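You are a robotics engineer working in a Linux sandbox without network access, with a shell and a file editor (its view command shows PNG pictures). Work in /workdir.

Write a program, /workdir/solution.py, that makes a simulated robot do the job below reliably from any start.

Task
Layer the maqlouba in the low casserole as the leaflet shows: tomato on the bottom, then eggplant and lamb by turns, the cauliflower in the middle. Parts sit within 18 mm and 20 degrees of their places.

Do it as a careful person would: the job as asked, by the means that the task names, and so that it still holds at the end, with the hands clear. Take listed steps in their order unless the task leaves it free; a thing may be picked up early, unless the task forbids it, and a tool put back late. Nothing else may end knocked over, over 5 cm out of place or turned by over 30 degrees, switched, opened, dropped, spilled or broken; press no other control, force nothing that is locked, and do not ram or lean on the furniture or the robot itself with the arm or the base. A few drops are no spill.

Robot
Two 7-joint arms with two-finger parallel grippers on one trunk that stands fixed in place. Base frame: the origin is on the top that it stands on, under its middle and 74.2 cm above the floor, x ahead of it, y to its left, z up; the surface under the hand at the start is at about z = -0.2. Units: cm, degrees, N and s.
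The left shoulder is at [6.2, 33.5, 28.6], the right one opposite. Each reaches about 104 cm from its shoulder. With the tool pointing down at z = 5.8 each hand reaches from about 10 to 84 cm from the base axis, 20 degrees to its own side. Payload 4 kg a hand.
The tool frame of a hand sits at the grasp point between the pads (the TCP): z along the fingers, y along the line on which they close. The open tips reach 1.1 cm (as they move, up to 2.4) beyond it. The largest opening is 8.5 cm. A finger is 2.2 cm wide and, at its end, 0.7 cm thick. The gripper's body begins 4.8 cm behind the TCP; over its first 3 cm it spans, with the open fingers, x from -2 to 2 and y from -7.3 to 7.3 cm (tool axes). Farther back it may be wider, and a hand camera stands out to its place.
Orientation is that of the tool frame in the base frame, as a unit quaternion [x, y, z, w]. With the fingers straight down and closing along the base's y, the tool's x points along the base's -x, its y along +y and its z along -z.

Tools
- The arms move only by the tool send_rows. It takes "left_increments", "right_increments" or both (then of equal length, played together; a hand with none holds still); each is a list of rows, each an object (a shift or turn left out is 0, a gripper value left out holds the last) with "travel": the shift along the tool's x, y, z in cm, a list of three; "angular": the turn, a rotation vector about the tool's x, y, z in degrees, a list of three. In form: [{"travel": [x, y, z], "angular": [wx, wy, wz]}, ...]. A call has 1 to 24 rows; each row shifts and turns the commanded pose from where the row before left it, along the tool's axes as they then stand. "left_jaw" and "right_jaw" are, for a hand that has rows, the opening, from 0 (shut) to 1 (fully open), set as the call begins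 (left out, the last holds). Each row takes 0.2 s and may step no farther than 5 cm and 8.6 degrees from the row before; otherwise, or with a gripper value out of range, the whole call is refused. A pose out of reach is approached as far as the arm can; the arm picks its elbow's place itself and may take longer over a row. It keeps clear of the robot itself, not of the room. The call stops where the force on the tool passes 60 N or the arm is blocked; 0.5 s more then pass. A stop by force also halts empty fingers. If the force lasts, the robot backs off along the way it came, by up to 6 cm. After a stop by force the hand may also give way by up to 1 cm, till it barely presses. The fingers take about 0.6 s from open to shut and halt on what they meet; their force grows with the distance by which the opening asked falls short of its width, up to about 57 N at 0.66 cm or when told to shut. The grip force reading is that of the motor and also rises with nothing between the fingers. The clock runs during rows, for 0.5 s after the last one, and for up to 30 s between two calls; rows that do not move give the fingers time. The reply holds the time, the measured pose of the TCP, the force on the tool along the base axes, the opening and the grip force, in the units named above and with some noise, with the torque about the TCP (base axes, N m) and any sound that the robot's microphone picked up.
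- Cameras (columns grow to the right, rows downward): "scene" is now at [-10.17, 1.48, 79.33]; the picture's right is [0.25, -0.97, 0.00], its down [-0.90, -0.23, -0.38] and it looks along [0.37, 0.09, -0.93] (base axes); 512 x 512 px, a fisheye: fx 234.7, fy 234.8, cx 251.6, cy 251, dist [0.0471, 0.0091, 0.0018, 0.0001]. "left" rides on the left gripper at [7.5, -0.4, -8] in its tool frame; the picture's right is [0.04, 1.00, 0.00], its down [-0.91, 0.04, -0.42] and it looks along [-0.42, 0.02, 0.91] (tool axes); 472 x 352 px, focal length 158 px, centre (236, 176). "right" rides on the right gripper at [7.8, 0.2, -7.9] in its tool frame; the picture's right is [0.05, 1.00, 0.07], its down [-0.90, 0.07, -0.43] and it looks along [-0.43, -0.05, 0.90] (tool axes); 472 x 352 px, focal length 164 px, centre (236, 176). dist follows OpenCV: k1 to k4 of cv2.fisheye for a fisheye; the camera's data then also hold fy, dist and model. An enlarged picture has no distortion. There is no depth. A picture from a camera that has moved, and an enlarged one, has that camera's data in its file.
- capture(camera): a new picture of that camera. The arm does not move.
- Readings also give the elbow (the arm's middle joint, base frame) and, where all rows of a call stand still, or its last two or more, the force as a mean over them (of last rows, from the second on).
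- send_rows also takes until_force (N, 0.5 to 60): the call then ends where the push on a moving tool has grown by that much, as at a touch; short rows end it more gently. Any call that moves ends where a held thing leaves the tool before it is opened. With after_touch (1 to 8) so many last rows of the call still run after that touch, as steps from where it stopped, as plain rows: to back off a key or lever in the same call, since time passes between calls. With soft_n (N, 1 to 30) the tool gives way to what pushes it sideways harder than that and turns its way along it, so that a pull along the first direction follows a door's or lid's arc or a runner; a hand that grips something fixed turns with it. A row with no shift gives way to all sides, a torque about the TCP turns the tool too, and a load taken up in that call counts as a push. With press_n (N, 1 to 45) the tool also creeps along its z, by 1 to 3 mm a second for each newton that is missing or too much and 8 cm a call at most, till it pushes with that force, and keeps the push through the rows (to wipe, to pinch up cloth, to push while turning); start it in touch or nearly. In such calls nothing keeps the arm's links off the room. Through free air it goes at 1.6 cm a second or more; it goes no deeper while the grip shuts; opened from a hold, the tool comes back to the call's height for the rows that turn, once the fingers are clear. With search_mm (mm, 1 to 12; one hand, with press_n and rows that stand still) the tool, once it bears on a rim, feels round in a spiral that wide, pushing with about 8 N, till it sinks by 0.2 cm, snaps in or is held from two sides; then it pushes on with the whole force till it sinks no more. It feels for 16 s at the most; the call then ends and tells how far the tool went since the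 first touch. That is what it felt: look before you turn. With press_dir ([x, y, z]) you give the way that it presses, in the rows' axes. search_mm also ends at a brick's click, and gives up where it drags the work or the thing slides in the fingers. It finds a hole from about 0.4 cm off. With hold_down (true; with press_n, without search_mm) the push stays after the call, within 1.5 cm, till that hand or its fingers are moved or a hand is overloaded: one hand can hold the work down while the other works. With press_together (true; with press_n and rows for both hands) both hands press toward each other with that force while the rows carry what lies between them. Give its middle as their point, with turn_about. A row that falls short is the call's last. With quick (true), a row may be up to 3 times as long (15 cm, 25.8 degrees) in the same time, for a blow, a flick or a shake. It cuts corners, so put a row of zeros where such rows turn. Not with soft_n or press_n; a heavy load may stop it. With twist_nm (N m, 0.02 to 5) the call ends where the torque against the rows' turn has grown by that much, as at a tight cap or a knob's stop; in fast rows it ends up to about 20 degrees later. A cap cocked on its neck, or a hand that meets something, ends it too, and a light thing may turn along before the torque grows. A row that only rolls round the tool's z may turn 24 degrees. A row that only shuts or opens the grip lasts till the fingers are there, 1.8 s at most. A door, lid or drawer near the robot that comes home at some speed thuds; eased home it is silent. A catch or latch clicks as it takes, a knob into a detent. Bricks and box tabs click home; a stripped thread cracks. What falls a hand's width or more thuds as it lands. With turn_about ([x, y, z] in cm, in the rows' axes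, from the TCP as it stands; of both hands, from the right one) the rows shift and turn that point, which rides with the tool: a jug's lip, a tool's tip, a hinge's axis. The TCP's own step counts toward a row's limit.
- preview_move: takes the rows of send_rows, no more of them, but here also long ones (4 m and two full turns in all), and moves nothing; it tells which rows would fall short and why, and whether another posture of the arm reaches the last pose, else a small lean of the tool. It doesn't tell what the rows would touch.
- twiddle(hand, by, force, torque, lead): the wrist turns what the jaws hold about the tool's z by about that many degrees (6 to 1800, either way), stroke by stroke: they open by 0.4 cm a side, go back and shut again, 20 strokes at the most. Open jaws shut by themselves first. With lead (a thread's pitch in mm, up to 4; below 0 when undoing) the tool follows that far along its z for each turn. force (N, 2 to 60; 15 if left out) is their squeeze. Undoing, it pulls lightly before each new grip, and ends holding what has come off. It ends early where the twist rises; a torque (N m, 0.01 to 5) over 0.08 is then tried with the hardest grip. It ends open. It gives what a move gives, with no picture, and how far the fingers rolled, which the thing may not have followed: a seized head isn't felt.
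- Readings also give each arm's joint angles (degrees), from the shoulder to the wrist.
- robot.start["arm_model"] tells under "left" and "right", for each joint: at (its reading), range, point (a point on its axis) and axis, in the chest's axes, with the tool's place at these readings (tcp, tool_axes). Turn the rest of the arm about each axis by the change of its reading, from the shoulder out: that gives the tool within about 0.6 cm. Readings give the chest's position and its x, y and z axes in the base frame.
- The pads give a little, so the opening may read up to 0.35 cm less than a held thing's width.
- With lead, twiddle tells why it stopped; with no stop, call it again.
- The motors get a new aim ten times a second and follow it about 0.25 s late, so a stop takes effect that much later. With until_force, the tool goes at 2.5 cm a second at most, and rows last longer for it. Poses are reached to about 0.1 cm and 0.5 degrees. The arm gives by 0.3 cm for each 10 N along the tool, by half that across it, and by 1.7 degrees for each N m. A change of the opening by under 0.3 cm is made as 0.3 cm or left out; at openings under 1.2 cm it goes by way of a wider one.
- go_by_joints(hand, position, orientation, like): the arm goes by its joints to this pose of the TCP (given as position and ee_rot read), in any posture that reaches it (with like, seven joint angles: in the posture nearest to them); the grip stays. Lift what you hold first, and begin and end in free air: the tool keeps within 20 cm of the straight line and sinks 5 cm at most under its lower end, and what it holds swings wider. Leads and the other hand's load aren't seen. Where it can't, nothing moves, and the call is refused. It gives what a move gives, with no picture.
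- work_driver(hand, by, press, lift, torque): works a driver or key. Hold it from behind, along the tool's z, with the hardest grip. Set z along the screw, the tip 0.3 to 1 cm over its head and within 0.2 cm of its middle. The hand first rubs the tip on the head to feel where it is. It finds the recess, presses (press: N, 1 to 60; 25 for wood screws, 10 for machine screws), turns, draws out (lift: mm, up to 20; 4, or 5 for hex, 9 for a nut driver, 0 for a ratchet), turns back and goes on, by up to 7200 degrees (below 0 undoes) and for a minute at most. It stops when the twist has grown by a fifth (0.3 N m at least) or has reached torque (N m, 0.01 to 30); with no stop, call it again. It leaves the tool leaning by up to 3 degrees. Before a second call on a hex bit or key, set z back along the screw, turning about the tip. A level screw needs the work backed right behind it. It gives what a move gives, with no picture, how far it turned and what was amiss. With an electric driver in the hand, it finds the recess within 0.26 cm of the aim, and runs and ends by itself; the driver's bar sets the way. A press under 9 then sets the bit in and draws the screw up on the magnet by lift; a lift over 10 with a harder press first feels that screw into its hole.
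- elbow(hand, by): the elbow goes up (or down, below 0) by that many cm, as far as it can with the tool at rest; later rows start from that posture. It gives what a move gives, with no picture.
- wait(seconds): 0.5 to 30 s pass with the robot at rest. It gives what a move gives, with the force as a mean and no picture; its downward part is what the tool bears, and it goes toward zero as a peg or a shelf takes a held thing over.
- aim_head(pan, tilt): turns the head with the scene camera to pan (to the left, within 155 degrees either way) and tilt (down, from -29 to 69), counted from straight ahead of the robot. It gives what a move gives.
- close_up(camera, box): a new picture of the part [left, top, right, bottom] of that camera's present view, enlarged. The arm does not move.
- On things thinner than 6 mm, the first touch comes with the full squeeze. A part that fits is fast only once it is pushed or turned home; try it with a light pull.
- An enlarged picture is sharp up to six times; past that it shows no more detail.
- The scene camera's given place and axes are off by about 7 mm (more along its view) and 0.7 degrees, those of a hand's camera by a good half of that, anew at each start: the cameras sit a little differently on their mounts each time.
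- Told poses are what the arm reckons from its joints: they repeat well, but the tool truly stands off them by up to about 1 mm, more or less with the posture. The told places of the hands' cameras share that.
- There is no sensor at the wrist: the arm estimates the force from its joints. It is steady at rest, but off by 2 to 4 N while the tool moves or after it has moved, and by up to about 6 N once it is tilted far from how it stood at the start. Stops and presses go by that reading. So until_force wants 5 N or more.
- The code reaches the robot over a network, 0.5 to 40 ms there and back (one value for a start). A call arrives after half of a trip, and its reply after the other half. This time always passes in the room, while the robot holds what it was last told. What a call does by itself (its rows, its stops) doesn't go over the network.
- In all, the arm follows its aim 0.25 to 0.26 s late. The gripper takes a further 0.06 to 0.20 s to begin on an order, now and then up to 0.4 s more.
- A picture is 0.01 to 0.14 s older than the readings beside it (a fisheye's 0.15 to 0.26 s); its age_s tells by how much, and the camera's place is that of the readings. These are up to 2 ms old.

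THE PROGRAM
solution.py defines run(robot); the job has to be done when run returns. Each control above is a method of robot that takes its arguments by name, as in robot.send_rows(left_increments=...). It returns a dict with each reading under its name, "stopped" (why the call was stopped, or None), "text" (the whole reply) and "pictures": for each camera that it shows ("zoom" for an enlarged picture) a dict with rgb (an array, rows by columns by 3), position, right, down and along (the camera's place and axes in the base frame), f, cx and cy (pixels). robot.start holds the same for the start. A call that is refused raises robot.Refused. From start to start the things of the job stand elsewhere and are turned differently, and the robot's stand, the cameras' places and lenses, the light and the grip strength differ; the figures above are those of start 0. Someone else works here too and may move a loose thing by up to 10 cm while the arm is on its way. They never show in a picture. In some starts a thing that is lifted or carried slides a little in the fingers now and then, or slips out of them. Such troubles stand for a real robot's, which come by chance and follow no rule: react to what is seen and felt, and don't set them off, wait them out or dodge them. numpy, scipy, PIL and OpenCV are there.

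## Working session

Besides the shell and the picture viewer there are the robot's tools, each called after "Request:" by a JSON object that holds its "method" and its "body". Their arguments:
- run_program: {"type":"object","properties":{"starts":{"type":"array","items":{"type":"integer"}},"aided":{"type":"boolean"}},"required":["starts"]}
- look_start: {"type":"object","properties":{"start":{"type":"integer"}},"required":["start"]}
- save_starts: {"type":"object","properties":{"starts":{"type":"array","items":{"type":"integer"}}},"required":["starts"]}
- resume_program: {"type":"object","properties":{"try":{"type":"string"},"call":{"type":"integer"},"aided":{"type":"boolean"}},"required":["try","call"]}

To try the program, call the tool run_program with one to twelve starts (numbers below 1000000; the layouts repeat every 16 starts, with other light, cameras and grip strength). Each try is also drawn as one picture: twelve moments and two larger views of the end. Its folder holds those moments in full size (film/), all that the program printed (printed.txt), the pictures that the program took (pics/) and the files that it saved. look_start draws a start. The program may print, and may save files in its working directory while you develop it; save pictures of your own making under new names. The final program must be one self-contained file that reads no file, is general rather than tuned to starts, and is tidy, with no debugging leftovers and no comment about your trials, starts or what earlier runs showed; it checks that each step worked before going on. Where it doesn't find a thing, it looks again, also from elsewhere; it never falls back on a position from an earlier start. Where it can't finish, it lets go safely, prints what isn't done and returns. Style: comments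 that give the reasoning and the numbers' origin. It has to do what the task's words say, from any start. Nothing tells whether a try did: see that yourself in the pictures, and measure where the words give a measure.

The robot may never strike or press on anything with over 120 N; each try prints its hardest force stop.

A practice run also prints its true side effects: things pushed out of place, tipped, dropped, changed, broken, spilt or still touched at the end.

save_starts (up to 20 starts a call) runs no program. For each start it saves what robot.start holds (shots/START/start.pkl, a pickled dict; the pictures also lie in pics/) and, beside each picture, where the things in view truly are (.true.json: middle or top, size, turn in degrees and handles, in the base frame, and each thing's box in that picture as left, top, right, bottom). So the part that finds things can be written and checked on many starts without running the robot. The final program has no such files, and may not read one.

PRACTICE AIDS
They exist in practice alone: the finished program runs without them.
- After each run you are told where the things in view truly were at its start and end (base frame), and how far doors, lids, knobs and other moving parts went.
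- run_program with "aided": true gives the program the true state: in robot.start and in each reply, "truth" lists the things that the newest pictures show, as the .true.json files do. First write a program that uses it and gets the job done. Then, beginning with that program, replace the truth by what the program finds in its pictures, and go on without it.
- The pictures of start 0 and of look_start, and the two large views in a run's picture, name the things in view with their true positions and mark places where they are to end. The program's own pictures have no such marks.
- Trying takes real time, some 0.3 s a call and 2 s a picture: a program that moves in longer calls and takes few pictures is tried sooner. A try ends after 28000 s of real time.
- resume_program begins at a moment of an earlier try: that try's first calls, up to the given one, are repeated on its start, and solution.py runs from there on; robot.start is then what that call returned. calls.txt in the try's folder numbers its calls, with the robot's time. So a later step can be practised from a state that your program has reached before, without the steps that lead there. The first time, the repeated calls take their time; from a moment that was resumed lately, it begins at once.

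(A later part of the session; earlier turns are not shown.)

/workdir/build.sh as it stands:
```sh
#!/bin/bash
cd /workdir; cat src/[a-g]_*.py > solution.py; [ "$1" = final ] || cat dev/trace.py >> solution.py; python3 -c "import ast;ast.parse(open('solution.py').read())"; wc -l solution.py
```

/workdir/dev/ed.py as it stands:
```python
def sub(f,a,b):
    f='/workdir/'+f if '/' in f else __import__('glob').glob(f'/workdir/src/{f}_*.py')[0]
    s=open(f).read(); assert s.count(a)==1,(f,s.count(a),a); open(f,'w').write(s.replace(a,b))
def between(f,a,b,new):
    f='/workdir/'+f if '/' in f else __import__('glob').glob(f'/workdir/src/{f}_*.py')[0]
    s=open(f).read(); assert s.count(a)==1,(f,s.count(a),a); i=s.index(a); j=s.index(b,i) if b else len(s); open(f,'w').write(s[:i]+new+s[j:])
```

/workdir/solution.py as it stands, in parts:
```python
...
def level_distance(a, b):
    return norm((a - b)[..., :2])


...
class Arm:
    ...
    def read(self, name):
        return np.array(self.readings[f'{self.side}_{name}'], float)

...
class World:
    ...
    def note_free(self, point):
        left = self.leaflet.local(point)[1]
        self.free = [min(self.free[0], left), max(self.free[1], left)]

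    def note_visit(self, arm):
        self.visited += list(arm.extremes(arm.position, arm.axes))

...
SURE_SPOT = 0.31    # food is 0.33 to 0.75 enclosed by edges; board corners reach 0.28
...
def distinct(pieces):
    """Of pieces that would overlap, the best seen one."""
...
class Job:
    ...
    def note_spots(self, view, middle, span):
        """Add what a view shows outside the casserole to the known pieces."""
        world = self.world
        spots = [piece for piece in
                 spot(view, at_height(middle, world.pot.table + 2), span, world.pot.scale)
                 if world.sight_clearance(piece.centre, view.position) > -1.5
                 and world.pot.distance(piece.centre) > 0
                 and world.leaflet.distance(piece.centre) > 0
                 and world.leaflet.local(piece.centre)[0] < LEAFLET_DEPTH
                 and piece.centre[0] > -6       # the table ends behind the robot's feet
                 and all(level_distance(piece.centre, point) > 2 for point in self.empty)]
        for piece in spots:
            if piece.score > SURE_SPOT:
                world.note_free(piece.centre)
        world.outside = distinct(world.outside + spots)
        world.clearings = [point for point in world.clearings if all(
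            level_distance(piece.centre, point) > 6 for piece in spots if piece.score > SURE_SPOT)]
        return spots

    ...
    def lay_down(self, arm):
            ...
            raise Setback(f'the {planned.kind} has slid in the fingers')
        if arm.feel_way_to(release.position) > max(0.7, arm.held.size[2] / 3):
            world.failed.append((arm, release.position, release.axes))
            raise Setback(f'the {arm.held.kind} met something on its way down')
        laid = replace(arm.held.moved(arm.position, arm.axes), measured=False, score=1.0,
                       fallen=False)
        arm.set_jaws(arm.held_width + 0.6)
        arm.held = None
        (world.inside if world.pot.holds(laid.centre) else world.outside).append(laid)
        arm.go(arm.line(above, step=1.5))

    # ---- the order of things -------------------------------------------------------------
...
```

```bash
cd /workdir && cat src/f_plan.py
```

```text
# --------------------------------------------------------------------------------------------
# Planning: what is to be moved next, how to grip it and how to lay it down
# --------------------------------------------------------------------------------------------
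# About three times each kind's weight, and far under the 7 N that dent soft food.
GRIP_FORCES = {'tomato': 1.0, 'eggplant': 1.0, 'lamb': 1.5, 'cauliflower': 1.2}
FIRMEST_GRIP = 3.5      # the last resort with slick pads; beyond it the jaws drive on by themselves
# How far each kind yields to the jaws under one to two newtons.
GIVES = {'tomato': 0.3, 'eggplant': 0.13, 'lamb': 0.13, 'cauliflower': 0.13}
LIFT = 4.0          # the last stretch to a piece, and the first away with it
FINGER_ROOM = 2.0   # a finger's thickness with its backing, and the play beside a piece
DETOUR = 5.0        # the cost of putting a piece down outside to grip it anew


@dataclass
class Grasp:
    cost: float
    position: np.ndarray
    axes: np.ndarray
    near: np.ndarray        # the position from which the fingers go down beside the piece
    width: float
    opening: float
    held: Piece             # the piece in the tool frame
    by_ends: bool           # whether the jaws close along a chunk's length


@dataclass
class Release:
    cost: float
    position: np.ndarray
    axes: np.ndarray


def in_place(piece, place):
    """The task allows 1.8 cm and 20 degrees; the rest of that is left for errors in measuring
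    the piece and, except for the middle, the leaflet's drawing."""
    if piece.kind != place.kind or piece.fallen:
        return False
    turned = np.abs(wrap(angle_between(piece.axes.T, place.axes.T), 180))
    off = piece.centre - place.centre
    if piece.kind == 'lamb':        # with one end off its tomato, it lies 0.6 cm too low
        return norm(off) < 1.25 and max(piece.tilt, turned[0]) < 15 and off[2] > -0.35
    if piece.kind == 'cauliflower':     # on its round side, it stands 0.8 cm too high
        return norm(off) < 1.5 and off[2] < 0.5
    return norm(off) < 1.25 and turned[2] < 15      # slices are alike on both faces


def gap_between(a, b):
    return level_distance(a.centre, b.centre) - (a.size[1] + b.size[1]) / 2


def lies_on(upper, lower):
    return upper.centre[2] > lower.centre[2] + 0.4 and gap_between(upper, lower) < 0


def open_places(world):
    return [(step, place) for step, place in world.pot.places()
            if not any(in_place(piece, place) for piece in world.inside)]


def next_places(world):
    """The open places of the leaflet's first unfinished step."""
    places = open_places(world)
    return [place for step, place in places if step == places[0][0]]


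def strays(pieces, pot):
    places = pot.places()
    return [piece for piece in pieces if not any(in_place(piece, place) for _, place in places)]


def in_the_way(world):
    """The topmost piece in the casserole that is out of place or lies on one that is, or None."""
    return max((piece for stray in strays(world.inside, world.pot) for piece in world.inside
                if piece is stray or lies_on(piece, stray)),
               key=lambda piece: piece.centre[2], default=None)


def hemming(world, piece):
    """The pieces in the casserole that leave no room for a finger beside a piece and can be
    lifted, the nearest first."""
    return sorted((other for other in world.inside
                   if other is not piece and gap_between(other, piece) < FINGER_ROOM / 2
                   and not any(lies_on(upper, other) for upper in world.inside)),
                  key=lambda other: gap_between(other, piece))


def detours(world, arm, held, source):
    """The ways to put a piece down on a clearing: how it would lie, its spins and their costs.

    One regrip turns a piece by at most a quarter, and less from a cramped spot, so it may have
    to rest on another face first. It has to do so where the hand can lean far to both sides.
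    """
    spins = np.arange(0, 360, 30)
    spin, lean = grid(spins, (-40, 25))     # the wrist allows more with the camera underneath
    axes = turn_about(UP, spin + 90) @ FINGERS_DOWN @ turn_about(CLOSING, lean)
    clearings = []
    for point in world.clearings:
        cost = world.cost(arm, point + 2.2 * UP - 1.1 * axes[..., 2], axes, 6.5, target=source)
        either_way_round = cost.reshape(2, -1, 2).sum(axis=2).min(axis=0, initial=20)
        clearings.append((point, 3 * effort(arm, point), np.tile(either_way_round, 2)))
    clearings.sort(key=lambda each: each[1] + each[2].min())
    rests = {'lamb': LAMB_RESTS, 'cauliflower': ((0, 0, 0), (135, 0, 0))}
    for tip, (point, awkward, cramped) in product(rests.get(held.kind, ((0, 0, 0),)),
                                                  clearings[:4]):
        lying = replace(held, axes=turn(tip))
        cramped = any(tip) * np.roll(cramped, 3 if tip[1] else 0)       # jaws along the hinge
        yield (replace(lying, centre=point + lying.reach(-UP) * UP), spins,
               DETOUR * (1 + (norm(tip) / 60) ** 2) + awkward + cramped)


def plan_release(world, arm, held, width, source=None, limit=BLOCKED):
    """The cheapest pose at which to let go of a piece, if one costs less than `limit`: over one
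    of the next places that is free, or else over a clearing. `source` is where the piece lies
    now, if it hasn't been taken yet."""
    spins = np.arange(0, 360, 180 if held.kind == 'lamb' else 15)
    others = [piece for piece in strays(world.inside, world.pot) if piece is not source]
    targets = [(place, spins, 0 * spins) for place in next_places(world)
               if place.kind == held.kind and not held.fallen
               and all(gap_between(place, other) > FINGER_ROOM for other in others)]
    if limit > DETOUR:
        targets += detours(world, arm, held, source)
    best = Release(limit, None, None)
    for target, spins, detour in targets:
        if detour.min() >= best.cost:
            continue
        # A piece may be let go a little tilted or off its place if that gives the hand room; over
        # a clearing, a little high. The floret has to be righted in one go, which takes more of
        # both: it falls on its cut face from tilts of up to 48 degrees.
        leeway, offsets = 20, around(0.6, 0.3)[:, None] * target.axes[:, 1]
        if detour.any():
            leeway, highest = (40, 3.0) if held.kind == 'cauliflower' else (20, 1.2)
            offsets = np.linspace(0 * UP, highest * UP, 4)
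        which, slack, offset = grid(range(len(spins)), around(leeway, 10.0), range(len(offsets)))
        axes = (turn_about(UP, spins[which]) @ target.axes @ held.axes.T
                @ turn_about(CLOSING, slack))
        # The piece ends on the surface, unless the pads would touch that first.
        down = -axes[:, 2]
        pads = tip_reach(width) * down[:, 2] + np.abs(down[:, :2]) @ [PAD_HALF_WIDTH, width / 2]
        height = (target.centre[2] - target.reach(-UP)
                  + np.maximum(down @ held.centre + held.reach(down), pads + 0.1))
        position = at_height(target.centre - axes @ held.centre, height) + offsets[offset]
        cost = (detour[which] + leeway / 7 * (slack / leeway) ** 2 + (1 - down[:, 2])
                + (norm(offsets[offset]) / 0.6) ** 1.5
                + world.cost(arm, position, axes, width + 0.6, held, source)
                + world.strain(arm, at_height(position, world.travel_height(arm)), axes) / 2
                + world.distrust(arm, position, axes))
        if source is None:      # of nearly equal poses, the nearest
            cost += (level_distance(position, arm.position) / 60
                     + norm(turn_vector(arm.axes.T @ axes)) / 300)
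        i = np.argmin(cost)
        if cost[i] < best.cost:
            best = Release(cost[i], position[i], axes[i])
    return best


def grasps(world, arm, piece, skew):
    """For each way of holding a piece, the grasp with most room. Where the direction of the jaws
    matters, `skew` turns them from the best one; 45 is the farthest."""
    standing = np.argmax(np.abs(piece.axes[2])) if piece.kind == 'lamb' else 2
    upward = piece.axes[:, standing] * np.sign(piece.axes[2, standing])
    height = piece.size[standing]
    # `ways` are the lines on which the jaws may close, with the piece's width along them; `gaps`
    # say how high over its underside the pads end, with the cost of holding it less deeply.
    if piece.kind == 'lamb':
        sides = (turn_about(upward, skew) @ piece.axes).T
        widths = np.maximum(piece.size, piece.reach(sides) + piece.reach(-sides))
        ways = [(sign * sides[[i]], widths[i])
                for i in range(3) if i != standing for sign in (1, -1)]
        upward = UP if standing != 2 and angle_between(upward, UP) < 14 else upward
        gaps = ((0.7, 0), (1.6, 1.3))
    elif piece.kind == 'cauliflower' and piece.tilt > 90:
        # It is righted about the line on which the jaws close, as the hand leans farthest so.
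        hinge = heading(bearing(np.cross(UP, upward)) + 2 * skew)
        ways, upward = [(sign * hinge[None], piece.size[0]) for sign in (1, -1)], UP
        gaps = ((0.7, 0), (1.3, 1.3))
    else:
        ways = [] if skew else [(heading(np.arange(0.0, 360, 10)) @ piece.axes.T, piece.size[0])]
        gaps = ((0.45 if piece.kind == 'cauliflower' else 0.2, 0),)
    # Which face is up can't be told well on a chunk that leans steeply or a floret that is hemmed
    # in, so these count as fallen until they have been put down on a clearing.
    taken = replace(piece, fallen=(piece.kind == 'lamb' and angle_between(upward, UP) > 25
                                   or piece.kind == 'cauliflower' and piece in world.inside))
    for (closing, width), (gap, shallow), tilt in product(ways, gaps, around(52.5, 7.5)):
        across = unit(np.cross(upward, closing))
        closing = np.cross(across, upward)
        axes = (np.stack([across, closing, np.cross(across, closing)], axis=-1)
                @ turn([0, tilt, 0]))
        # A tilted pad stands on a corner. Its cross-section at the height of the grip is centred
        # on the piece.
        rise, slope = max(height / 2 - gap, 0.6), np.radians(abs(tilt) + 1e-6)
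        middle = min(rise / np.tan(2 * slope),
                     PAD_HALF_WIDTH / np.cos(slope) - rise * np.tan(slope))
        side = 1 if tilt >= 0 else -1
        position = (piece.centre + (gap - height / 2) * upward
                    + side * (PAD_HALF_WIDTH * axes[..., 0] - middle * across)
                    - tip_reach(width - 0.15) * axes[..., 2])
        near = position + LIFT * unit(UP - closing[:, 2:] * closing)
        above = at_height(under_open_sky(near), world.travel_height(arm))
        # A chunk's ends are lumpy and taper; pads that cover only part of them roll or slide off.
        loose = shallow + (tilt / 30) ** 2
        by_ends = width > 1.1 * piece.size[1]
        common = (loose + by_ends * min(0.3 + 2 * loose, 2.6) + 6 * closing[:, 2] ** 2
                  + world.cost(arm, above, axes, width + 1.8, target=piece) / 2
                  + world.distrust(arm, position, axes))
        options = []
        for opening, narrow in ((width + 1.8, 0), (width + 0.9, 0.6)):
            cost = common + narrow + np.maximum(
                *(world.cost(arm, each, axes, opening, target=piece) for each in (near, position)))
            if piece.ledge is not None and gap < BOARD_THICKNESS:
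                finger = np.abs(unit(piece.ledge) @ axes)[:, :2] @ [1.5, opening / 2 + 1.3]
                cost += np.clip(finger + 0.3 - norm(piece.ledge), 0, 1) * 3
            i = np.argmin(cost)
            options.append(Grasp(cost[i], position[i], axes[i], near[i], width, opening,
                                 taken.moved(-position[i] @ axes[i], axes[i].T), by_ends))
        yield min(options, key=lambda grasp: grasp.cost)


def plan_grasp(world, arm, piece):
    """The grasp for which taking the piece and laying it down cost least together, or None."""
    best, least = None, BLOCKED
    for skew in (0, 15, -15, 30, -30, 45):
        awry = np.sqrt(abs(skew))       # such a grip may turn the piece, so it is a late resort
        if awry >= least:
            break
        for grasp in sorted(grasps(world, arm, piece, skew), key=lambda each: each.cost):
            if awry + grasp.cost >= least:
                break
            release = plan_release(world, arm, grasp.held, grasp.width, piece,
                                   least - awry - grasp.cost)
            if release.position is not None:
                best, least = grasp, awry + grasp.cost + release.cost
    return best


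def effort(arm, point):
    """Roughly how awkward a point is for an arm; it works best some 42 cm from its own foot and
    over 30 cm from that of the other arm."""
    own, other = level_distance(point, arm.shoulder * [[1, 1, 1], [1, -1, 1]])
    return ((own - 42) / 25) ** 2 + (max(30 - other, 0) / 12) ** 2
```

```bash
cd /workdir && python - <<'EOF'
import sys
sys.path.insert(0,'dev')
from ed import *
sub('c', '''    def note_visit(self, arm):
''', '''    def note_occupied(self, point):
        """There is no clearing within a slice's diameter of a piece."""
        self.clearings = [each for each in self.clearings if level_distance(each, point) > 6]

    def note_visit(self, arm):
''')
sub('g', '''                world.note_free(piece.centre)
        world.outside = distinct(world.outside + spots)
        world.clearings = [point for point in world.clearings if all(
            level_distance(piece.centre, point) > 6 for piece in spots if piece.score > SURE_SPOT)]
''', '''                world.note_free(piece.centre)
                world.note_occupied(piece.centre)
        world.outside = distinct(world.outside + spots)
''')
sub('g', '''else world.outside).append(laid)
''', '''else world.outside).append(laid)
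        world.note_occupied(laid.centre)
''')
EOF
./build.sh && cat dev/x_misplace.py >> solution.py && cat dev/x_misplace.py && cp -r src /tmp/src_058
```

```text
2188 solution.py

# practice only: lay the floret off its place once, to exercise the recovery
_pr = plan_release
_state = {'on': True, 'dir': None}
def plan_release(world, arm, held, width, source=None, limit=BLOCKED):
    r = _pr(world, arm, held, width, source, limit)
    if any(p.kind == 'cauliflower' for p in world.inside): _state['on'] = False
    if _state['on'] and source is None and held.kind == 'cauliflower' and r.position is not None and world.pot.holds(r.position):
        if _state['dir'] is None:
            _state['dir'] = max((60, 180, 300), key=lambda d: abs(heading(world.pot.far_handle + d) @ r.axes[:, 0])); print('MISPLACE', _state['dir'])
        r.position = r.position + 1.95 * world.pot.scale * heading(world.pot.far_handle + _state['dir']) + 0.2 * UP
    return r
_ip = in_place
def in_place(piece, place):
    return _ip(piece, place) and (piece.kind != 'cauliflower' or norm(piece.centre - place.centre) < 1.0)
```

Request:
{"method": "run_program", "body": {"starts": [154], "aided": true}}

```text
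start 154: the program ran to its end; ended at 1078 s after 709 calls; force stops 0; side effects: none; picture: runs/058_start154/film.png
truly, at the start (base frame, cm): low casserole middle [44.8, -22.8, 3.6], turned -58.0 degrees; tomato slice middle [35.9, -46.1, 0.4], turned -22.0 degrees; tomato slice middle [42.1, -57.1, 0.4], turned 78.0 degrees; tomato slice middle [58.7, -69.0, 0.4], turned -9.0 degrees; tomato slice middle [79.3, -52.2, 1.2], turned 77.0 degrees; tomato slice middle [61.5, -40.8, 1.6], turned -126.0 degrees; tomato slice middle [20.3, -2.5, 1.6], turned -149.0 degrees; tomato slice middle [77.0, -39.4, 1.6], turned 172.0 degrees; eggplant slice middle [8.6, -12.9, 0.5], turned -122.0 degrees; lamb chunk middle [23.0, -19.5, 2.5], turned 41.0 degrees; eggplant slice middle [70.1, -30.8, 1.7], turned -80.0 degrees; lamb chunk middle [26.8, -12.7, 2.5], turned 38.0 degrees; eggplant slice middle [35.3, 11.0, 0.5], turned 162.0 degrees; lamb chunk middle [16.2, 3.2, 1.2], turned -175.0 degrees; cauliflower floret middle [35.9, 0.6, 2.6], turned -97.0 degrees; leaflet middle [62.4, 0.5, 13.1], turned -45.0 degrees
truly, at the end (base frame, cm): low casserole middle [44.9, -23.0, 3.6], turned -58.0 degrees; tomato slice middle [37.9, -23.3, 0.8], turned -13.0 degrees; tomato slice middle [47.6, -17.4, 0.8], turned 126.0 degrees; tomato slice middle [41.8, -28.4, 0.8], turned -25.0 degrees; tomato slice middle [41.3, -17.0, 0.8], turned -105.0 degrees; tomato slice middle [48.5, -28.2, 0.8], turned -106.0 degrees; tomato slice middle [45.0, -22.9, 0.8], turned -113.0 degrees; tomato slice middle [51.2, -23.1, 0.8], turned -158.0 degrees; eggplant slice middle [45.1, -29.2, 2.1], turned -62.0 degrees; lamb chunk middle [49.6, -25.4, 2.8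], turned -120.0 degrees; eggplant slice middle [49.9, -19.9, 2.1], turned -92.0 degrees; lamb chunk middle [40.4, -25.7, 2.8], turned 123.0 degrees; eggplant slice middle [39.4, -20.0, 2.1], turned 133.0 degrees; lamb chunk middle [44.8, -17.7, 2.8], turned -179.0 degrees; cauliflower floret middle [44.9, -22.9, 2.9], turned 168.0 degrees; small serving board middle [26.3, -6.1, 0.4], turned -47.0 degrees
```

```bash
cd /workdir && python dev/sum.py 058 '*' 60 | cut -c1-220; cat runs/058_start154/printed.txt | cut -c1-200 | head -30
```

```text
== 058_start154
136s in lay_down>travel fly right 5
136s ~stopped in row 14 (right hand): the held thing left the tool.
136s hand d[-0.79 0.02 -0.45] r[-0. -1. -0.] toma [ 44.85 -22.8 11.57] t1 s0.12 err [ 1.55 -3. 10.77] T0 w-0.08 F0.0
136s hand2 d[-0.54 0.02 0.09] r[ 0. -4. -0.] toma [ 44.74 -22.6 14.04] t4 s0.13 err [ 1.44 -2.8 13.24] T0 w-0.08 F0.0
136s in lay_down right 8
136s ~the tomato isn't in the fingers.
136s review 2 t2.7/85!
136s review 3 t2.7/82!
232s in pick right 19
232s ~the tomato isn't where it was.
338s inspect right toma [ 42.08 -57.08 0.47] 4 -> None
838s MISPLACE 180
838s review 2 c2.1/58!
838s review 3 c2.1/60!
838s grasp None
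838s grasp c4.25 w4.4 o6.2 lean9 dir-59 held[-0. 0. 2.38] j[-27. 14. -13.]
838s grasp c4.25 w4.4 o6.2 lean9 dir-59 held[-0. 0. 2.38] j[-27. 14. -13.]
838s release c5.45 [ 43.94 -49.62 3.69] lean1 j[-0. 28. 54.]
838s release c5.01 [ 43.92 -49.55 3.73] lean3 j[-1. 26. 53.]
838s grasp c4.30 w3.9 o5.7 lean8 dir-120 held[0. 0. 1.37] j[ 8. 37. -32.]
838s grasp c4.30 w3.9 o5.7 lean8 dir-120 held[0. 0. 1.37] j[ 8. 37. -32.]
838s SPIKE? [(3.83, 2.6)]
838s in lay_down right 119
838s ~stopped in row 1 (right hand): the held thing left the tool.
838s release c5.87 [20.53 -2.68 4. ] lean8 j[ 20. 22. -69.]
838s release c5.34 [20.52 -2.68 4. ] lean8 j[ 20. 22. -69.]
26 lines; ez [0.02 0.16]   review 2 t0.2/55 t0.7/34 t0.2/25 t0.2/34 t0.2/32 t0.2/28 t0.7/32 e0.4/71 e0.2/58 e0.4/68 l0.3/49 l0.2/56 l0.2/55 c0.2/58  
```

View /workdir/runs/058_start154/film.png

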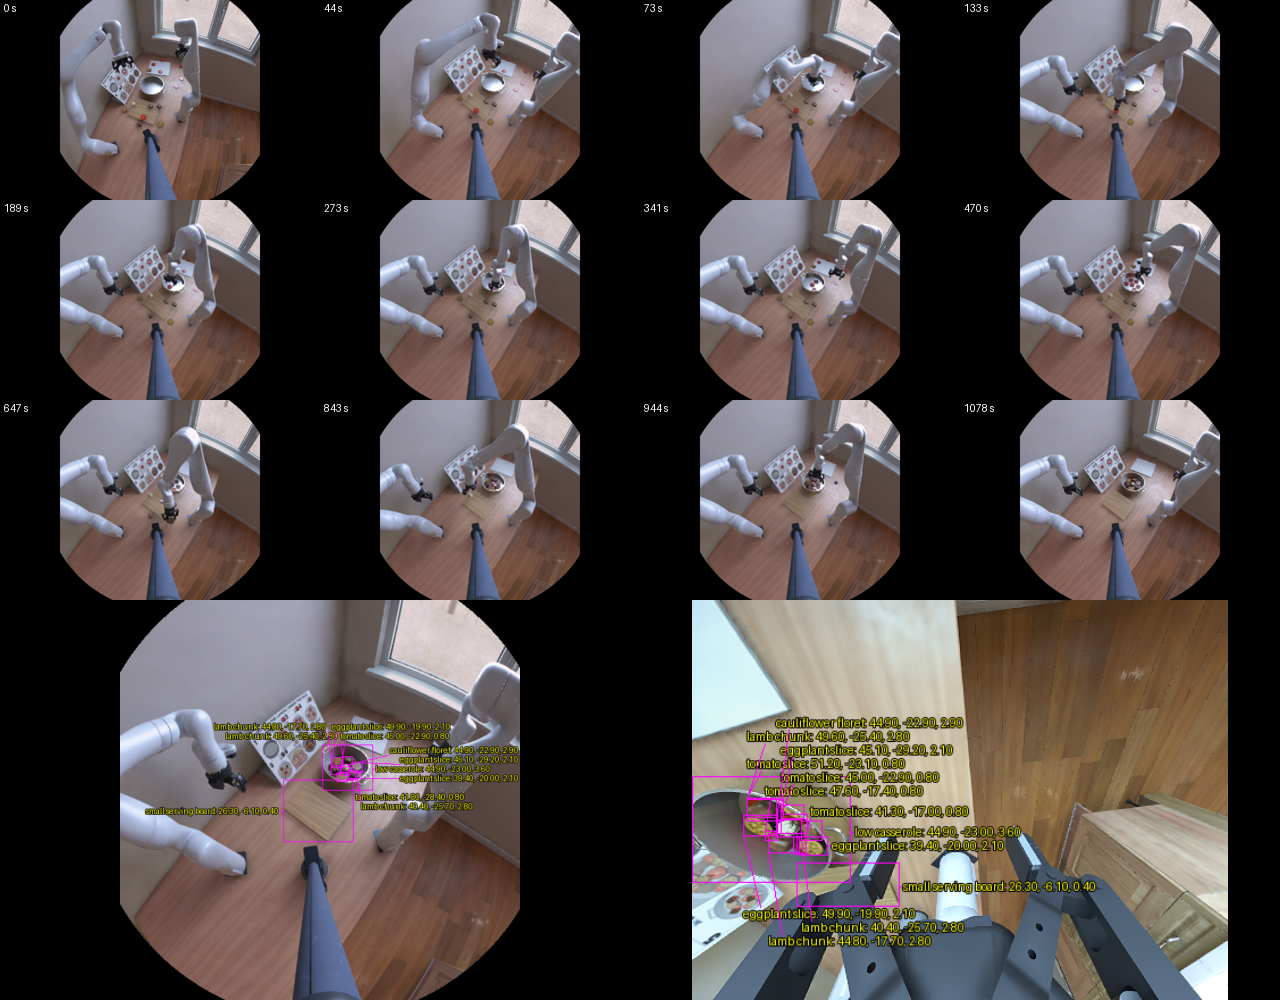

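```bash
cd /workdir && ./build.sh final && awk 'length>100{print FILENAME": "FNR": "length}' solution.py; grep -n ' $' solution.py | head; python - <<'EOF'
import ast,re,collections
src=open('solution.py').read()
t=ast.parse(src)
names=collections.Counter(re.findall(r'[A-Za-z_]\w*',src))
defs=[]
for n in ast.walk(t):
    if isinstance(n,(ast.FunctionDef,ast.ClassDef)): defs.append(n.name)
    if isinstance(n,(ast.Import,ast.ImportFrom)): defs+= [a.asname or a.name for a in n.names]
for n in t.body:
    if isinstance(n,ast.Assign):
        for x in ast.walk(n.targets[0]):
            if isinstance(x,ast.Name): defs.append(x.id)
print('unused', [d for d in defs if names[d]<2])
# unused locals
for f in ast.walk(t):
    if isinstance(f,ast.FunctionDef):
        st={x.id for x in ast.walk(f) if isinstance(x,ast.Name) and isinstance(x.ctx,ast.Store)}|{a.arg for a in f.args.args}
        ld={x.id for x in ast.walk(f) if isinstance(x,ast.Name) and isinstance(x.ctx,ast.Load)}
        u=st-ld-{'_','self'}
        if u: print(f.name,u)
EOF
python -m pyflakes solution.py 2>&1 | head; grep -n -i -E 'truth|open\(|pickle|debug|trial|start [0-9]|run [0-9]|practice' solution.py; grep -n 'print(' solution.py; cp solution.py /tmp/solution_final_059.py
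```

```text
2098 solution.py
unused []
python3.13: No module named pyflakes
2069:                print(f'Trying again: {setback}.')
2079:            print('Not done: nothing has been laid.')
2089:            print(f'Not done: step {step + 2} of the leaflet lacks a piece of {place.kind}.')
2097:        print(f'Stopping: {refusal}')
```

Request:
{"method": "run_program", "body": {"starts": [160,161,162,163,164,165,166,167]}}

```text
start 160: the program ran to its end; ended at 811 s after 534 calls; force stops 0; side effects: none; picture: runs/059_start160/film.png
truly, at the start (base frame, cm): low casserole middle [34.5, -5.5, 4.0], turned -87.0 degrees; tomato slice middle [59.4, -31.8, 0.4], turned -49.0 degrees; tomato slice middle [21.8, -42.0, 1.5], turned 49.0 degrees; tomato slice middle [40.8, -44.1, 1.5], turned -97.0 degrees; tomato slice middle [10.0, 2.0, 0.4], turned -76.0 degrees; tomato slice middle [28.9, -27.7, 1.5], turned 124.0 degrees; tomato slice middle [41.2, -32.0, 1.5], turned 76.0 degrees; tomato slice middle [20.5, -28.2, 1.5], turned -12.0 degrees; eggplant slice middle [16.3, 30.4, 0.5], turned 168.0 degrees; lamb chunk middle [18.8, 15.4, 2.6], turned -10.0 degrees; eggplant slice middle [34.3, 21.8, 1.8], turned -114.0 degrees; lamb chunk middle [24.5, 17.6, 2.6], turned -149.0 degrees; eggplant slice middle [43.8, 31.8, 1.7], turned -156.0 degrees; lamb chunk middle [29.2, 34.1, 1.4], turned -47.0 degrees; cauliflower floret middle [41.8, 14.8, 2.7], turned 30.0 degrees; leaflet middle [61.4, -4.2, 13.0], turned -87.0 degrees
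truly, at the end (base frame, cm): low casserole middle [34.5, -5.5, 4.0], turned -87.0 degrees; tomato slice middle [40.7, -8.9, 0.9], turned -127.0 degrees; tomato slice middle [28.2, -2.5, 0.9], turned -5.0 degrees; tomato slice middle [35.1, -12.6, 0.9], turned -81.0 degrees; tomato slice middle [28.4, -9.0, 0.9], turned -75.0 degrees; tomato slice middle [40.2, -1.4, 0.9], turned -125.0 degrees; tomato slice middle [34.6, -5.5, 0.9], turned 79.0 degrees; tomato slice middle [34.2, 1.7, 0.9], turned -87.0 degrees; eggplant slice middle [31.4, -11.5, 2.3], turned -144.0 degrees; lamb chunk middle [28.7, -5.7, 3.1], turned -87.0 degrees; eggplant slice middle [30.9, -0.1, 2.3], turned -112.0 degrees; lamb chunk middle [37.2, -0.1, 3.1], turned 153.0 degrees; eggplant slice middle [41.1, -5.0, 2.3], turned 134.0 degrees; lamb chunk middle [37.7, -10.2, 3.1], turned -149.0 degrees; cauliflower floret middle [34.5, -5.6, 3.2], turned 107.0 degrees; white cutting board middle [32.0, -38.5, 0.3], turned -91.0 degrees
Trying again: the lamb isn't where it was.

start 161: the program ran to its end; ended at 847 s after 560 calls; force stops 0; side effects: none; picture: runs/059_start161/film.png
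truly, at the start (base frame, cm): low casserole middle [39.2, -27.9, 3.5], turned -91.0 degrees; tomato slice middle [30.4, -45.2, 1.2], turned -149.0 degrees; tomato slice middle [15.1, -48.6, 0.0], turned 174.0 degrees; tomato slice middle [28.7, -76.0, 0.0], turned 11.0 degrees; tomato slice middle [43.9, -62.9, 1.2], turned 41.0 degrees; tomato slice middle [32.0, -61.3, 1.2], turned -97.0 degrees; tomato slice middle [24.1, -5.6, 1.2], turned -102.0 degrees; tomato slice middle [51.8, -59.4, 1.2], turned 25.0 degrees; eggplant slice middle [50.3, -47.3, 1.4], turned 56.0 degrees; lamb chunk middle [17.6, -9.7, 1.0], turned -80.0 degrees; eggplant slice middle [52.0, 7.2, 0.2], turned 44.0 degrees; lamb chunk middle [32.3, -3.8, 2.2], turned 52.0 degrees; eggplant slice middle [47.4, -10.9, 1.3], turned 172.0 degrees; lamb chunk middle [28.4, 4.6, 2.2], turned 162.0 degrees; cauliflower floret middle [42.1, 13.3, 1.0], turned 69.0 degrees; small serving board middle [37.5, -2.7, 0.0], turned -104.0 degrees
truly, at the end (base frame, cm): low casserole middle [39.2, -27.9, 3.5], turned -91.0 degrees; tomato slice middle [33.1, -30.8, 0.5], turned -156.0 degrees; tomato slice middle [33.1, -24.5, 0.5], turned -170.0 degrees; tomato slice middle [39.5, -34.6, 0.5], turned 13.0 degrees; tomato slice middle [39.2, -27.9, 0.5], turned 132.0 degrees; tomato slice middle [45.0, -24.4, 0.5], turned -95.0 degrees; tomato slice middle [39.6, -21.1, 0.5], turned -76.0 degrees; tomato slice middle [44.8, -31.6, 0.5], turned 7.0 degrees; eggplant slice middle [45.4, -28.0, 1.9], turned 70.0 degrees; lamb chunk middle [42.0, -32.7, 2.7], turned -151.0 degrees; eggplant slice middle [35.8, -33.3, 1.9], turned 28.0 degrees; lamb chunk middle [33.8, -27.8, 2.7], turned 88.0 degrees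; eggplant slice middle [36.3, -22.3, 1.9], turned -159.0 degrees; lamb chunk middle [42.0, -23.0, 2.7], turned 150.0 degrees; cauliflower floret middle [39.4, -27.9, 2.7], turned 54.0 degrees; white cutting board middle [41.0, -55.5, 0.0], turned -82.0 degrees
Trying again: the tomato isn't where it was.
Trying again: stopped in row 14 (right hand): the held thing left the tool; the commanded pose is now the measured one.
Trying again: stopped in row 4 (right hand): the held thing left the tool; the commanded pose is now the measured one.
Trying again: stopped in row 1 (right hand): the held thing left the tool; the commanded pose is now the measured one.

start 162: the program ran to its end; ended at 788 s after 526 calls; force stops 0; side effects: none; picture: runs/059_start162/film.png
truly, at the start (base frame, cm): low casserole middle [34.9, -9.9, 3.8], turned -103.0 degrees; tomato slice middle [13.2, -20.8, 0.4], turned -75.0 degrees; tomato slice middle [27.6, -42.3, 1.7], turned 45.0 degrees; tomato slice middle [30.7, -33.9, 1.7], turned -177.0 degrees; tomato slice middle [33.9, -52.7, 1.7], turned -113.0 degrees; tomato slice middle [43.5, -31.3, 1.7], turned 173.0 degrees; tomato slice middle [46.6, -48.5, 1.7], turned 113.0 degrees; eggplant slice middle [18.3, 20.6, 1.3], turned -105.0 degrees; lamb chunk middle [22.9, 29.4, 1.3], turned 117.0 degrees; eggplant slice middle [34.6, 28.0, 1.2], turned 80.0 degrees; lamb chunk middle [38.8, 13.6, 2.5], turned -174.0 degrees; eggplant slice middle [55.0, 21.3, 0.5], turned 93.0 degrees; lamb chunk middle [43.3, 25.5, 2.5], turned 168.0 degrees; cauliflower floret middle [25.0, 10.5, 2.6], turned -70.0 degrees; leaflet middle [62.3, -11.5, 13.1], turned -91.0 degrees; small serving board middle [33.4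, 16.0, 0.4], turned -89.0 degrees
truly, at the end (base frame, cm): low casserole middle [34.9, -9.9, 3.8], turned -103.0 degrees; tomato slice middle [36.6, -3.3, 0.9], turned 135.0 degrees; tomato slice middle [40.9, -7.7, 0.9], turned 30.0 degrees; tomato slice middle [29.9, -5.7, 0.9], turned -26.0 degrees; tomato slice middle [28.5, -11.6, 0.9], turned 122.0 degrees; tomato slice middle [33.7, -16.5, 0.9], turned -138.0 degrees; tomato slice middle [39.7, -14.6, 0.9], turned 173.0 degrees; tomato slice middle [34.9, -9.9, 0.9], turned 115.0 degrees; eggplant slice middle [30.6, -14.5, 2.2], turned -29.0 degrees; lamb chunk middle [29.5, -8.5, 3.0], turned 74.0 degrees; eggplant slice middle [33.1, -3.7, 2.2], turned 82.0 degrees; lamb chunk middle [38.8, -5.6, 3.0], turned 138.0 degrees; eggplant slice middle [41.0, -11.3, 2.2], turned 35.0 degrees; lamb chunk middle [36.5, -15.1, 3.0], turned -161.0 degrees; cauliflower floret middle [35.0, -9.8, 3.0], turned -52.0 degrees; white cutting board middle [35.0, -42.7, 0.4], turned -93.0 degrees

start 163: the program ran to its end; ended at 853 s after 567 calls; force stops 0; side effects: none; picture: runs/059_start163/film.png
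truly, at the start (base frame, cm): low casserole middle [36.1, -4.3, 3.3], turned -85.0 degrees; tomato slice middle [30.0, -31.3, 0.8], turned -176.0 degrees; tomato slice middle [15.6, -17.5, -0.3], turned -151.0 degrees; tomato slice middle [45.2, -41.1, 0.8], turned 158.0 degrees; tomato slice middle [37.7, -25.4, 0.8], turned -134.0 degrees; tomato slice middle [23.7, -53.9, -0.3], turned 178.0 degrees; tomato slice middle [47.6, -29.1, 0.8], turned 64.0 degrees; tomato slice middle [34.3, -39.4, 0.8], turned 31.0 degrees; eggplant slice middle [18.3, 19.8, 1.1], turned -176.0 degrees; lamb chunk middle [35.7, 18.0, 1.9], turned 61.0 degrees; eggplant slice middle [26.4, 33.0, -0.1], turned 82.0 degrees; lamb chunk middle [47.8, 30.7, 0.7], turned -166.0 degrees; eggplant slice middle [40.4, 30.1, 1.1], turned -129.0 degrees; lamb chunk middle [29.2, 22.9, 1.9], turned 10.0 degrees; cauliflower floret middle [29.5, 13.5, 2.0], turned 61.0 degrees; small serving board middle [32.9, 20.2, -0.3], turned -73.0 degrees
truly, at the end (base frame, cm): low casserole middle [36.1, -4.3, 3.3], turned -85.0 degrees; tomato slice middle [42.6, -7.4, 0.2], turned -37.0 degrees; tomato slice middle [41.9, 0.0, 0.2], turned -54.0 degrees; tomato slice middle [37.0, -11.1, 0.2], turned -180.0 degrees; tomato slice middle [29.8, -1.6, 0.2], turned -126.0 degrees; tomato slice middle [30.1, -8.2, 0.2], turned 180.0 degrees; tomato slice middle [36.1, -4.2, 0.2], turned 68.0 degrees; tomato slice middle [35.9, 2.9, 0.2], turned 34.0 degrees; eggplant slice middle [33.3, -10.5, 1.6], turned -82.0 degrees; lamb chunk middle [39.5, -9.2, 2.4], turned 35.0 degrees; eggplant slice middle [32.3, 1.1, 1.6], turned 87.0 degrees; lamb chunk middle [38.6, 0.8, 2.4], turned 155.0 degrees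; eggplant slice middle [42.5, -3.9, 1.6], turned -139.0 degrees; lamb chunk middle [30.4, -4.7, 2.4], turned -86.0 degrees; cauliflower floret middle [36.2, -4.3, 2.5], turned -9.0 degrees; white cutting board middle [37.8, -33.5, -0.3], turned -87.0 degrees
Trying again: stopped in row 5 (right hand): the held thing left the tool; the commanded pose is now the measured one.
Trying again: the tomato isn't in the fingers.
Trying again: stopped in row 1 (right hand): the held thing left the tool; the commanded pose is now the measured one.

start 164: the program ran to its end; ended at 1017 s after 603 calls; force stops 0; side effects: none; picture: runs/059_start164/film.png
truly, at the start (base frame, cm): low casserole middle [29.4, -16.6, 3.6], turned -95.0 degrees; tomato slice middle [29.9, 12.6, 1.2], turned -36.0 degrees; tomato slice middle [6.1, -43.8, 0.0], turned -111.0 degrees; tomato slice middle [21.5, -60.0, 0.0], turned 100.0 degrees; tomato slice middle [7.6, -53.4, 0.0], turned -89.0 degrees; tomato slice middle [30.6, -53.7, 1.1], turned -25.0 degrees; tomato slice middle [37.8, -36.0, 1.1], turned 154.0 degrees; tomato slice middle [41.3, -50.5, 0.7], turned -160.0 degrees; eggplant slice middle [11.6, 19.6, 0.1], turned -125.0 degrees; lamb chunk middle [9.8, 8.1, 0.9], turned 133.0 degrees; eggplant slice middle [20.3, -33.9, 1.3], turned 24.0 degrees; lamb chunk middle [23.0, 6.5, 2.2], turned 37.0 degrees; eggplant slice middle [25.5, 24.2, 0.1], turned -164.0 degrees; lamb chunk middle [36.3, 2.8, 2.2], turned -26.0 degrees; cauliflower floret middle [40.2, 18.4, 2.2], turned -153.0 degrees; leaflet middle [56.8, -16.2, 12.6], turned -91.0 degrees
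truly, at the end (base frame, cm): low casserole middle [29.4, -16.5, 3.6], turned -95.0 degrees; tomato slice middle [30.3, -9.5, 0.5], turned -27.0 degrees; tomato slice middle [35.5, -13.7, 0.5], turned 82.0 degrees; tomato slice middle [23.0, -19.3, 0.5], turned 78.0 degrees; tomato slice middle [23.4, -12.7, 0.5], turned 33.0 degrees; tomato slice middle [29.3, -23.6, 0.5], turned -41.0 degrees; tomato slice middle [35.1, -20.8, 0.5], turned 147.0 degrees; tomato slice middle [29.6, -16.5, 0.5], turned -165.0 degrees; eggplant slice middle [25.7, -22.0, 1.9], turned -99.0 degrees; lamb chunk middle [22.9, -16.0, 2.7], turned 86.0 degrees; eggplant slice middle [36.3, -17.2, 1.9], turned -161.0 degrees; lamb chunk middle [32.8, -11.4, 2.7], turned -36.0 degrees; eggplant slice middle [26.6, -10.3, 1.9], turned -169.0 degrees; lamb chunk middle [32.1, -21.7, 2.7], turned -154.0 degrees; cauliflower floret middle [29.6, -16.4, 2.8], turned 126.0 degrees; white cutting board middle [27.8, -43.8, -0.1], turned -99.0 degrees
Trying again: the tomato isn't where it was.
Trying again: stopped in row 5 (right hand): the held thing left the tool; the commanded pose is now the measured one.
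Trying again: the tomato isn't in the fingers.

start 165: the program ran to its end; ended at 1121 s after 638 calls; force stops 0; side effects: none; picture: runs/059_start165/film.png
truly, at the start (base frame, cm): low casserole middle [34.6, -5.0, 3.8], turned -94.0 degrees; tomato slice middle [26.2, 28.6, 1.4], turned -148.0 degrees; tomato slice middle [20.1, -34.7, 1.4], turned -147.0 degrees; tomato slice middle [11.3, -23.0, 0.2], turned 35.0 degrees; tomato slice middle [13.8, -49.9, 0.2], turned 90.0 degrees; tomato slice middle [27.0, -37.6, 1.4], turned -76.0 degrees; tomato slice middle [45.8, -34.3, 1.0], turned 119.0 degrees; tomato slice middle [27.8, -46.6, 1.4], turned 21.0 degrees; eggplant slice middle [36.6, 26.6, 1.5], turned -72.0 degrees; lamb chunk middle [44.4, 17.9, 2.4], turned 58.0 degrees; eggplant slice middle [34.5, -26.4, 1.6], turned 92.0 degrees; lamb chunk middle [14.5, 6.8, 1.2], turned 15.0 degrees; eggplant slice middle [38.5, 34.3, 0.4], turned 118.0 degrees; lamb chunk middle [51.9, 31.3, 1.4], turned -31.0 degrees; cauliflower floret middle [37.8, 13.4, 2.4], turned -13.0 degrees; small serving board middle [36.1, 20.2, 0.2], turned -95.0 degrees
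truly, at the end (base frame, cm): low casserole middle [34.6, -5.0, 3.8], turned -94.0 degrees; tomato slice middle [35.4, 1.9, 0.7], turned -155.0 degrees; tomato slice middle [40.4, -9.1, 0.7], turned 12.0 degrees; tomato slice middle [40.8, -1.7, 0.7], turned 153.0 degrees; tomato slice middle [28.5, -0.7, 0.7], turned 27.0 degrees; tomato slice middle [34.4, -11.9, 0.7], turned 11.0 degrees; tomato slice middle [34.6, -4.9, 0.7], turned 116.0 degrees; tomato slice middle [28.2, -7.7, 0.7], turned 14.0 degrees; eggplant slice middle [41.1, -5.4, 2.1], turned -16.0 degrees; lamb chunk middle [38.0, 0.1, 2.9], turned -36.0 degrees; eggplant slice middle [30.9, -10.4, 2.1], turned 88.0 degrees; lamb chunk middle [28.9, -4.7, 2.9], turned 82.0 degrees; eggplant slice middle [31.7, 1.1, 2.1], turned 129.0 degrees; lamb chunk middle [37.4, -10.7, 2.9], turned 24.0 degrees; cauliflower floret middle [34.6, -4.9, 3.0], turned 88.0 degrees; white cutting board middle [29.8, -33.4, 0.2], turned -97.0 degrees
Trying again: no more lamb was in sight.

start 166: the program ran to its end; ended at 891 s after 585 calls; force stops 0; side effects: none; picture: runs/059_start166/film.png
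truly, at the start (base frame, cm): low casserole middle [32.2, 2.9, 3.4], turned -72.0 degrees; tomato slice middle [30.7, -16.4, 1.1], turned 134.0 degrees; tomato slice middle [14.4, -24.9, -0.1], turned 114.0 degrees; tomato slice middle [31.3, -44.7, -0.1], turned 68.0 degrees; tomato slice middle [57.3, -31.9, -0.1], turned 84.0 degrees; tomato slice middle [36.2, -28.1, 1.1], turned 127.0 degrees; tomato slice middle [41.3, -20.0, 1.1], turned -123.0 degrees; tomato slice middle [44.6, -30.4, 1.1], turned -56.0 degrees; eggplant slice middle [21.5, 30.3, 1.3], turned 97.0 degrees; lamb chunk middle [14.4, 26.6, 0.8], turned 54.0 degrees; eggplant slice middle [26.0, 20.8, 1.3], turned -83.0 degrees; lamb chunk middle [39.1, 40.7, 0.8], turned -59.0 degrees; eggplant slice middle [33.6, 24.7, 1.3], turned 96.0 degrees; lamb chunk middle [43.6, 19.1, 2.1], turned -127.0 degrees; cauliflower floret middle [28.6, 39.6, 0.9], turned -87.0 degrees; white cutting board middle [36.7, -25.4, -0.1], turned -87.0 degrees
truly, at the end (base frame, cm): low casserole middle [32.2, 2.9, 3.4], turned -72.0 degrees; tomato slice middle [27.6, -1.9, 0.4], turned 89.0 degrees; tomato slice middle [36.8, 8.3, 0.4], turned -91.0 degrees; tomato slice middle [38.9, 1.3, 0.4], turned -156.0 degrees; tomato slice middle [25.4, 4.0, 0.4], turned 120.0 degrees; tomato slice middle [30.3, 9.5, 0.4], turned 143.0 degrees; tomato slice middle [34.7, -3.5, 0.4], turned -116.0 degrees; tomato slice middle [32.3, 3.0, 0.4], turned -54.0 degrees; eggplant slice middle [30.9, -3.4, 1.7], turned 161.0 degrees; lamb chunk middle [26.6, 1.1, 2.6], turned 109.0 degrees; eggplant slice middle [27.4, 7.6, 1.7], turned -80.0 degrees; lamb chunk middle [36.7, -0.6, 2.6], turned -134.0 degrees; eggplant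 slice middle [38.3, 5.0, 1.7], turned 144.0 degrees; lamb chunk middle [33.5, 8.9, 2.6], turned 167.0 degrees; cauliflower floret middle [32.5, 2.8, 2.6], turned -84.0 degrees; small serving board middle [33.8, 26.7, -0.1], turned -89.0 degrees
Trying again: stopped in row 1 (right hand): the held thing left the tool; the commanded pose is now the measured one.
Trying again: the tomato isn't in the fingers.
Trying again: the lamb isn't where it was.

start 167: the program ran to its end; ended at 876 s after 569 calls; force stops 0; side effects: none; picture: runs/059_start167/film.png
truly, at the start (base frame, cm): low casserole middle [30.4, -10.1, 3.5], turned -75.0 degrees; tomato slice middle [18.6, -32.1, 0.6], turned -91.0 degrees; tomato slice middle [15.7, 19.4, 1.1], turned -133.0 degrees; tomato slice middle [4.4, -48.7, -0.2], turned -44.0 degrees; tomato slice middle [26.3, -41.1, 1.0], turned 100.0 degrees; tomato slice middle [28.5, -60.8, -0.2], turned -93.0 degrees; tomato slice middle [54.1, -41.8, -0.2], turned -116.0 degrees; tomato slice middle [42.4, -50.4, 1.0], turned -23.0 degrees; eggplant slice middle [7.0, 21.5, -0.1], turned -42.0 degrees; lamb chunk middle [41.6, 22.6, 0.8], turned 101.0 degrees; eggplant slice middle [43.7, -39.0, 1.2], turned 180.0 degrees; lamb chunk middle [15.3, 9.3, 2.1], turned -49.0 degrees; eggplant slice middle [38.9, 10.6, 1.2], turned -19.0 degrees; lamb chunk middle [28.3, 23.5, 2.1], turned -41.0 degrees; cauliflower floret middle [8.8, 6.6, 0.8], turned 52.0 degrees; leaflet middle [58.2, -8.6, 12.4], turned -83.0 degrees
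truly, at the end (base frame, cm): low casserole middle [30.4, -10.1, 3.5], turned -75.0 degrees; tomato slice middle [35.2, -4.7, 0.3], turned -180.0 degrees; tomato slice middle [29.0, -3.2, 0.3], turned -149.0 degrees; tomato slice middle [37.4, -12.3, 0.3], turned -122.0 degrees; tomato slice middle [23.5, -8.6, 0.3], turned 87.0 degrees; tomato slice middle [25.1, -15.1, 0.3], turned -125.0 degrees; tomato slice middle [32.5, -16.9, 0.3], turned -130.0 degrees; tomato slice middle [30.6, -10.2, 0.3], turned -24.0 degrees; eggplant slice middle [28.9, -16.8, 1.7], turned 63.0 degrees; lamb chunk middle [32.1, -4.2, 2.6], turned 166.0 degrees; eggplant slice middle [36.8, -8.5, 1.7], turned 165.0 degrees; lamb chunk middle [24.6, -11.7, 2.6], turned -76.0 degrees; eggplant slice middle [25.9, -5.4, 1.7], turned -19.0 degrees; lamb chunk middle [34.7, -14.5, 2.6], turned -137.0 degrees; cauliflower floret middle [30.8, -10.2, 2.6], turned 36.0 degrees; white cutting board middle [33.4, -39.1, -0.2], turned -87.0 degrees
Trying again: stopped in row 1 (right hand): the held thing left the tool; the commanded pose is now the measured one.
Trying again: the eggplant isn't where it was.
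```

```bash
cd /workdir && ls runs/059_start160 runs/059_start160/film | head -40; ls dev
```

```text
runs/059_start160:
calls.txt
film
film.png
pics
printed.txt
solution.py

runs/059_start160/film:
00_0s.png
01_35s.png
02_67s.png
03_105s.png
04_147s.png
05_188s.png
06_266s.png
07_331s.png
08_463s.png
09_641s.png
10_717s.png
11_811s.png
base.py
cal.pkl
col.npy
col.py
col2.pkl
col2.py
collect1.py
collect2.py
collect3.py
dropsim.py
ed.py
flo.pkl
flo9.pkl
grips.py
hand.py
kind.pkl
lamb.npy
lamb.pkl
lambstat.py
lambstat2.py
layouts.json
layouts.py
leaf.py
load.py
mont.py
prep.py
sill.pkl
spot1.py
sum.py
t_144.py
t_149.py
t_cal.py
t_cov.py
t_drop.py
t_face.py
t_fit.py
t_flo.py
t_flo10.py
t_flo11.py
t_flo12.py
t_flo13.py
t_flo2.py
t_flo3.py
t_flo4.py
t_flo5.py
t_flo6.py
t_flo7.py
t_flo8.py
t_flo9.py
t_hand.py
t_hand2.py
t_ident.py
t_jaw.py
t_kind.py
t_lamb.py
t_loose.py
t_near.py
t_ov.py
t_pot.py
t_prof.py
t_shape.py
t_sill.py
t_sill2.py
t_sill3.py
t_stats.py
t_stock.py
t_swing.py
t_swing2.py
t_swing3.py
t_tune.py
t_wall.py
tl.sh
trace.py
why.py
worlds.pkl
worlds.py
x_base.py
x_drift.py
x_drop.py
x_dropjob.py
x_grip.py
x_grip2.py
x_grip3.py
x_grip4.py
x_grip5.py
x_jaw.py
x_misplace.py
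```

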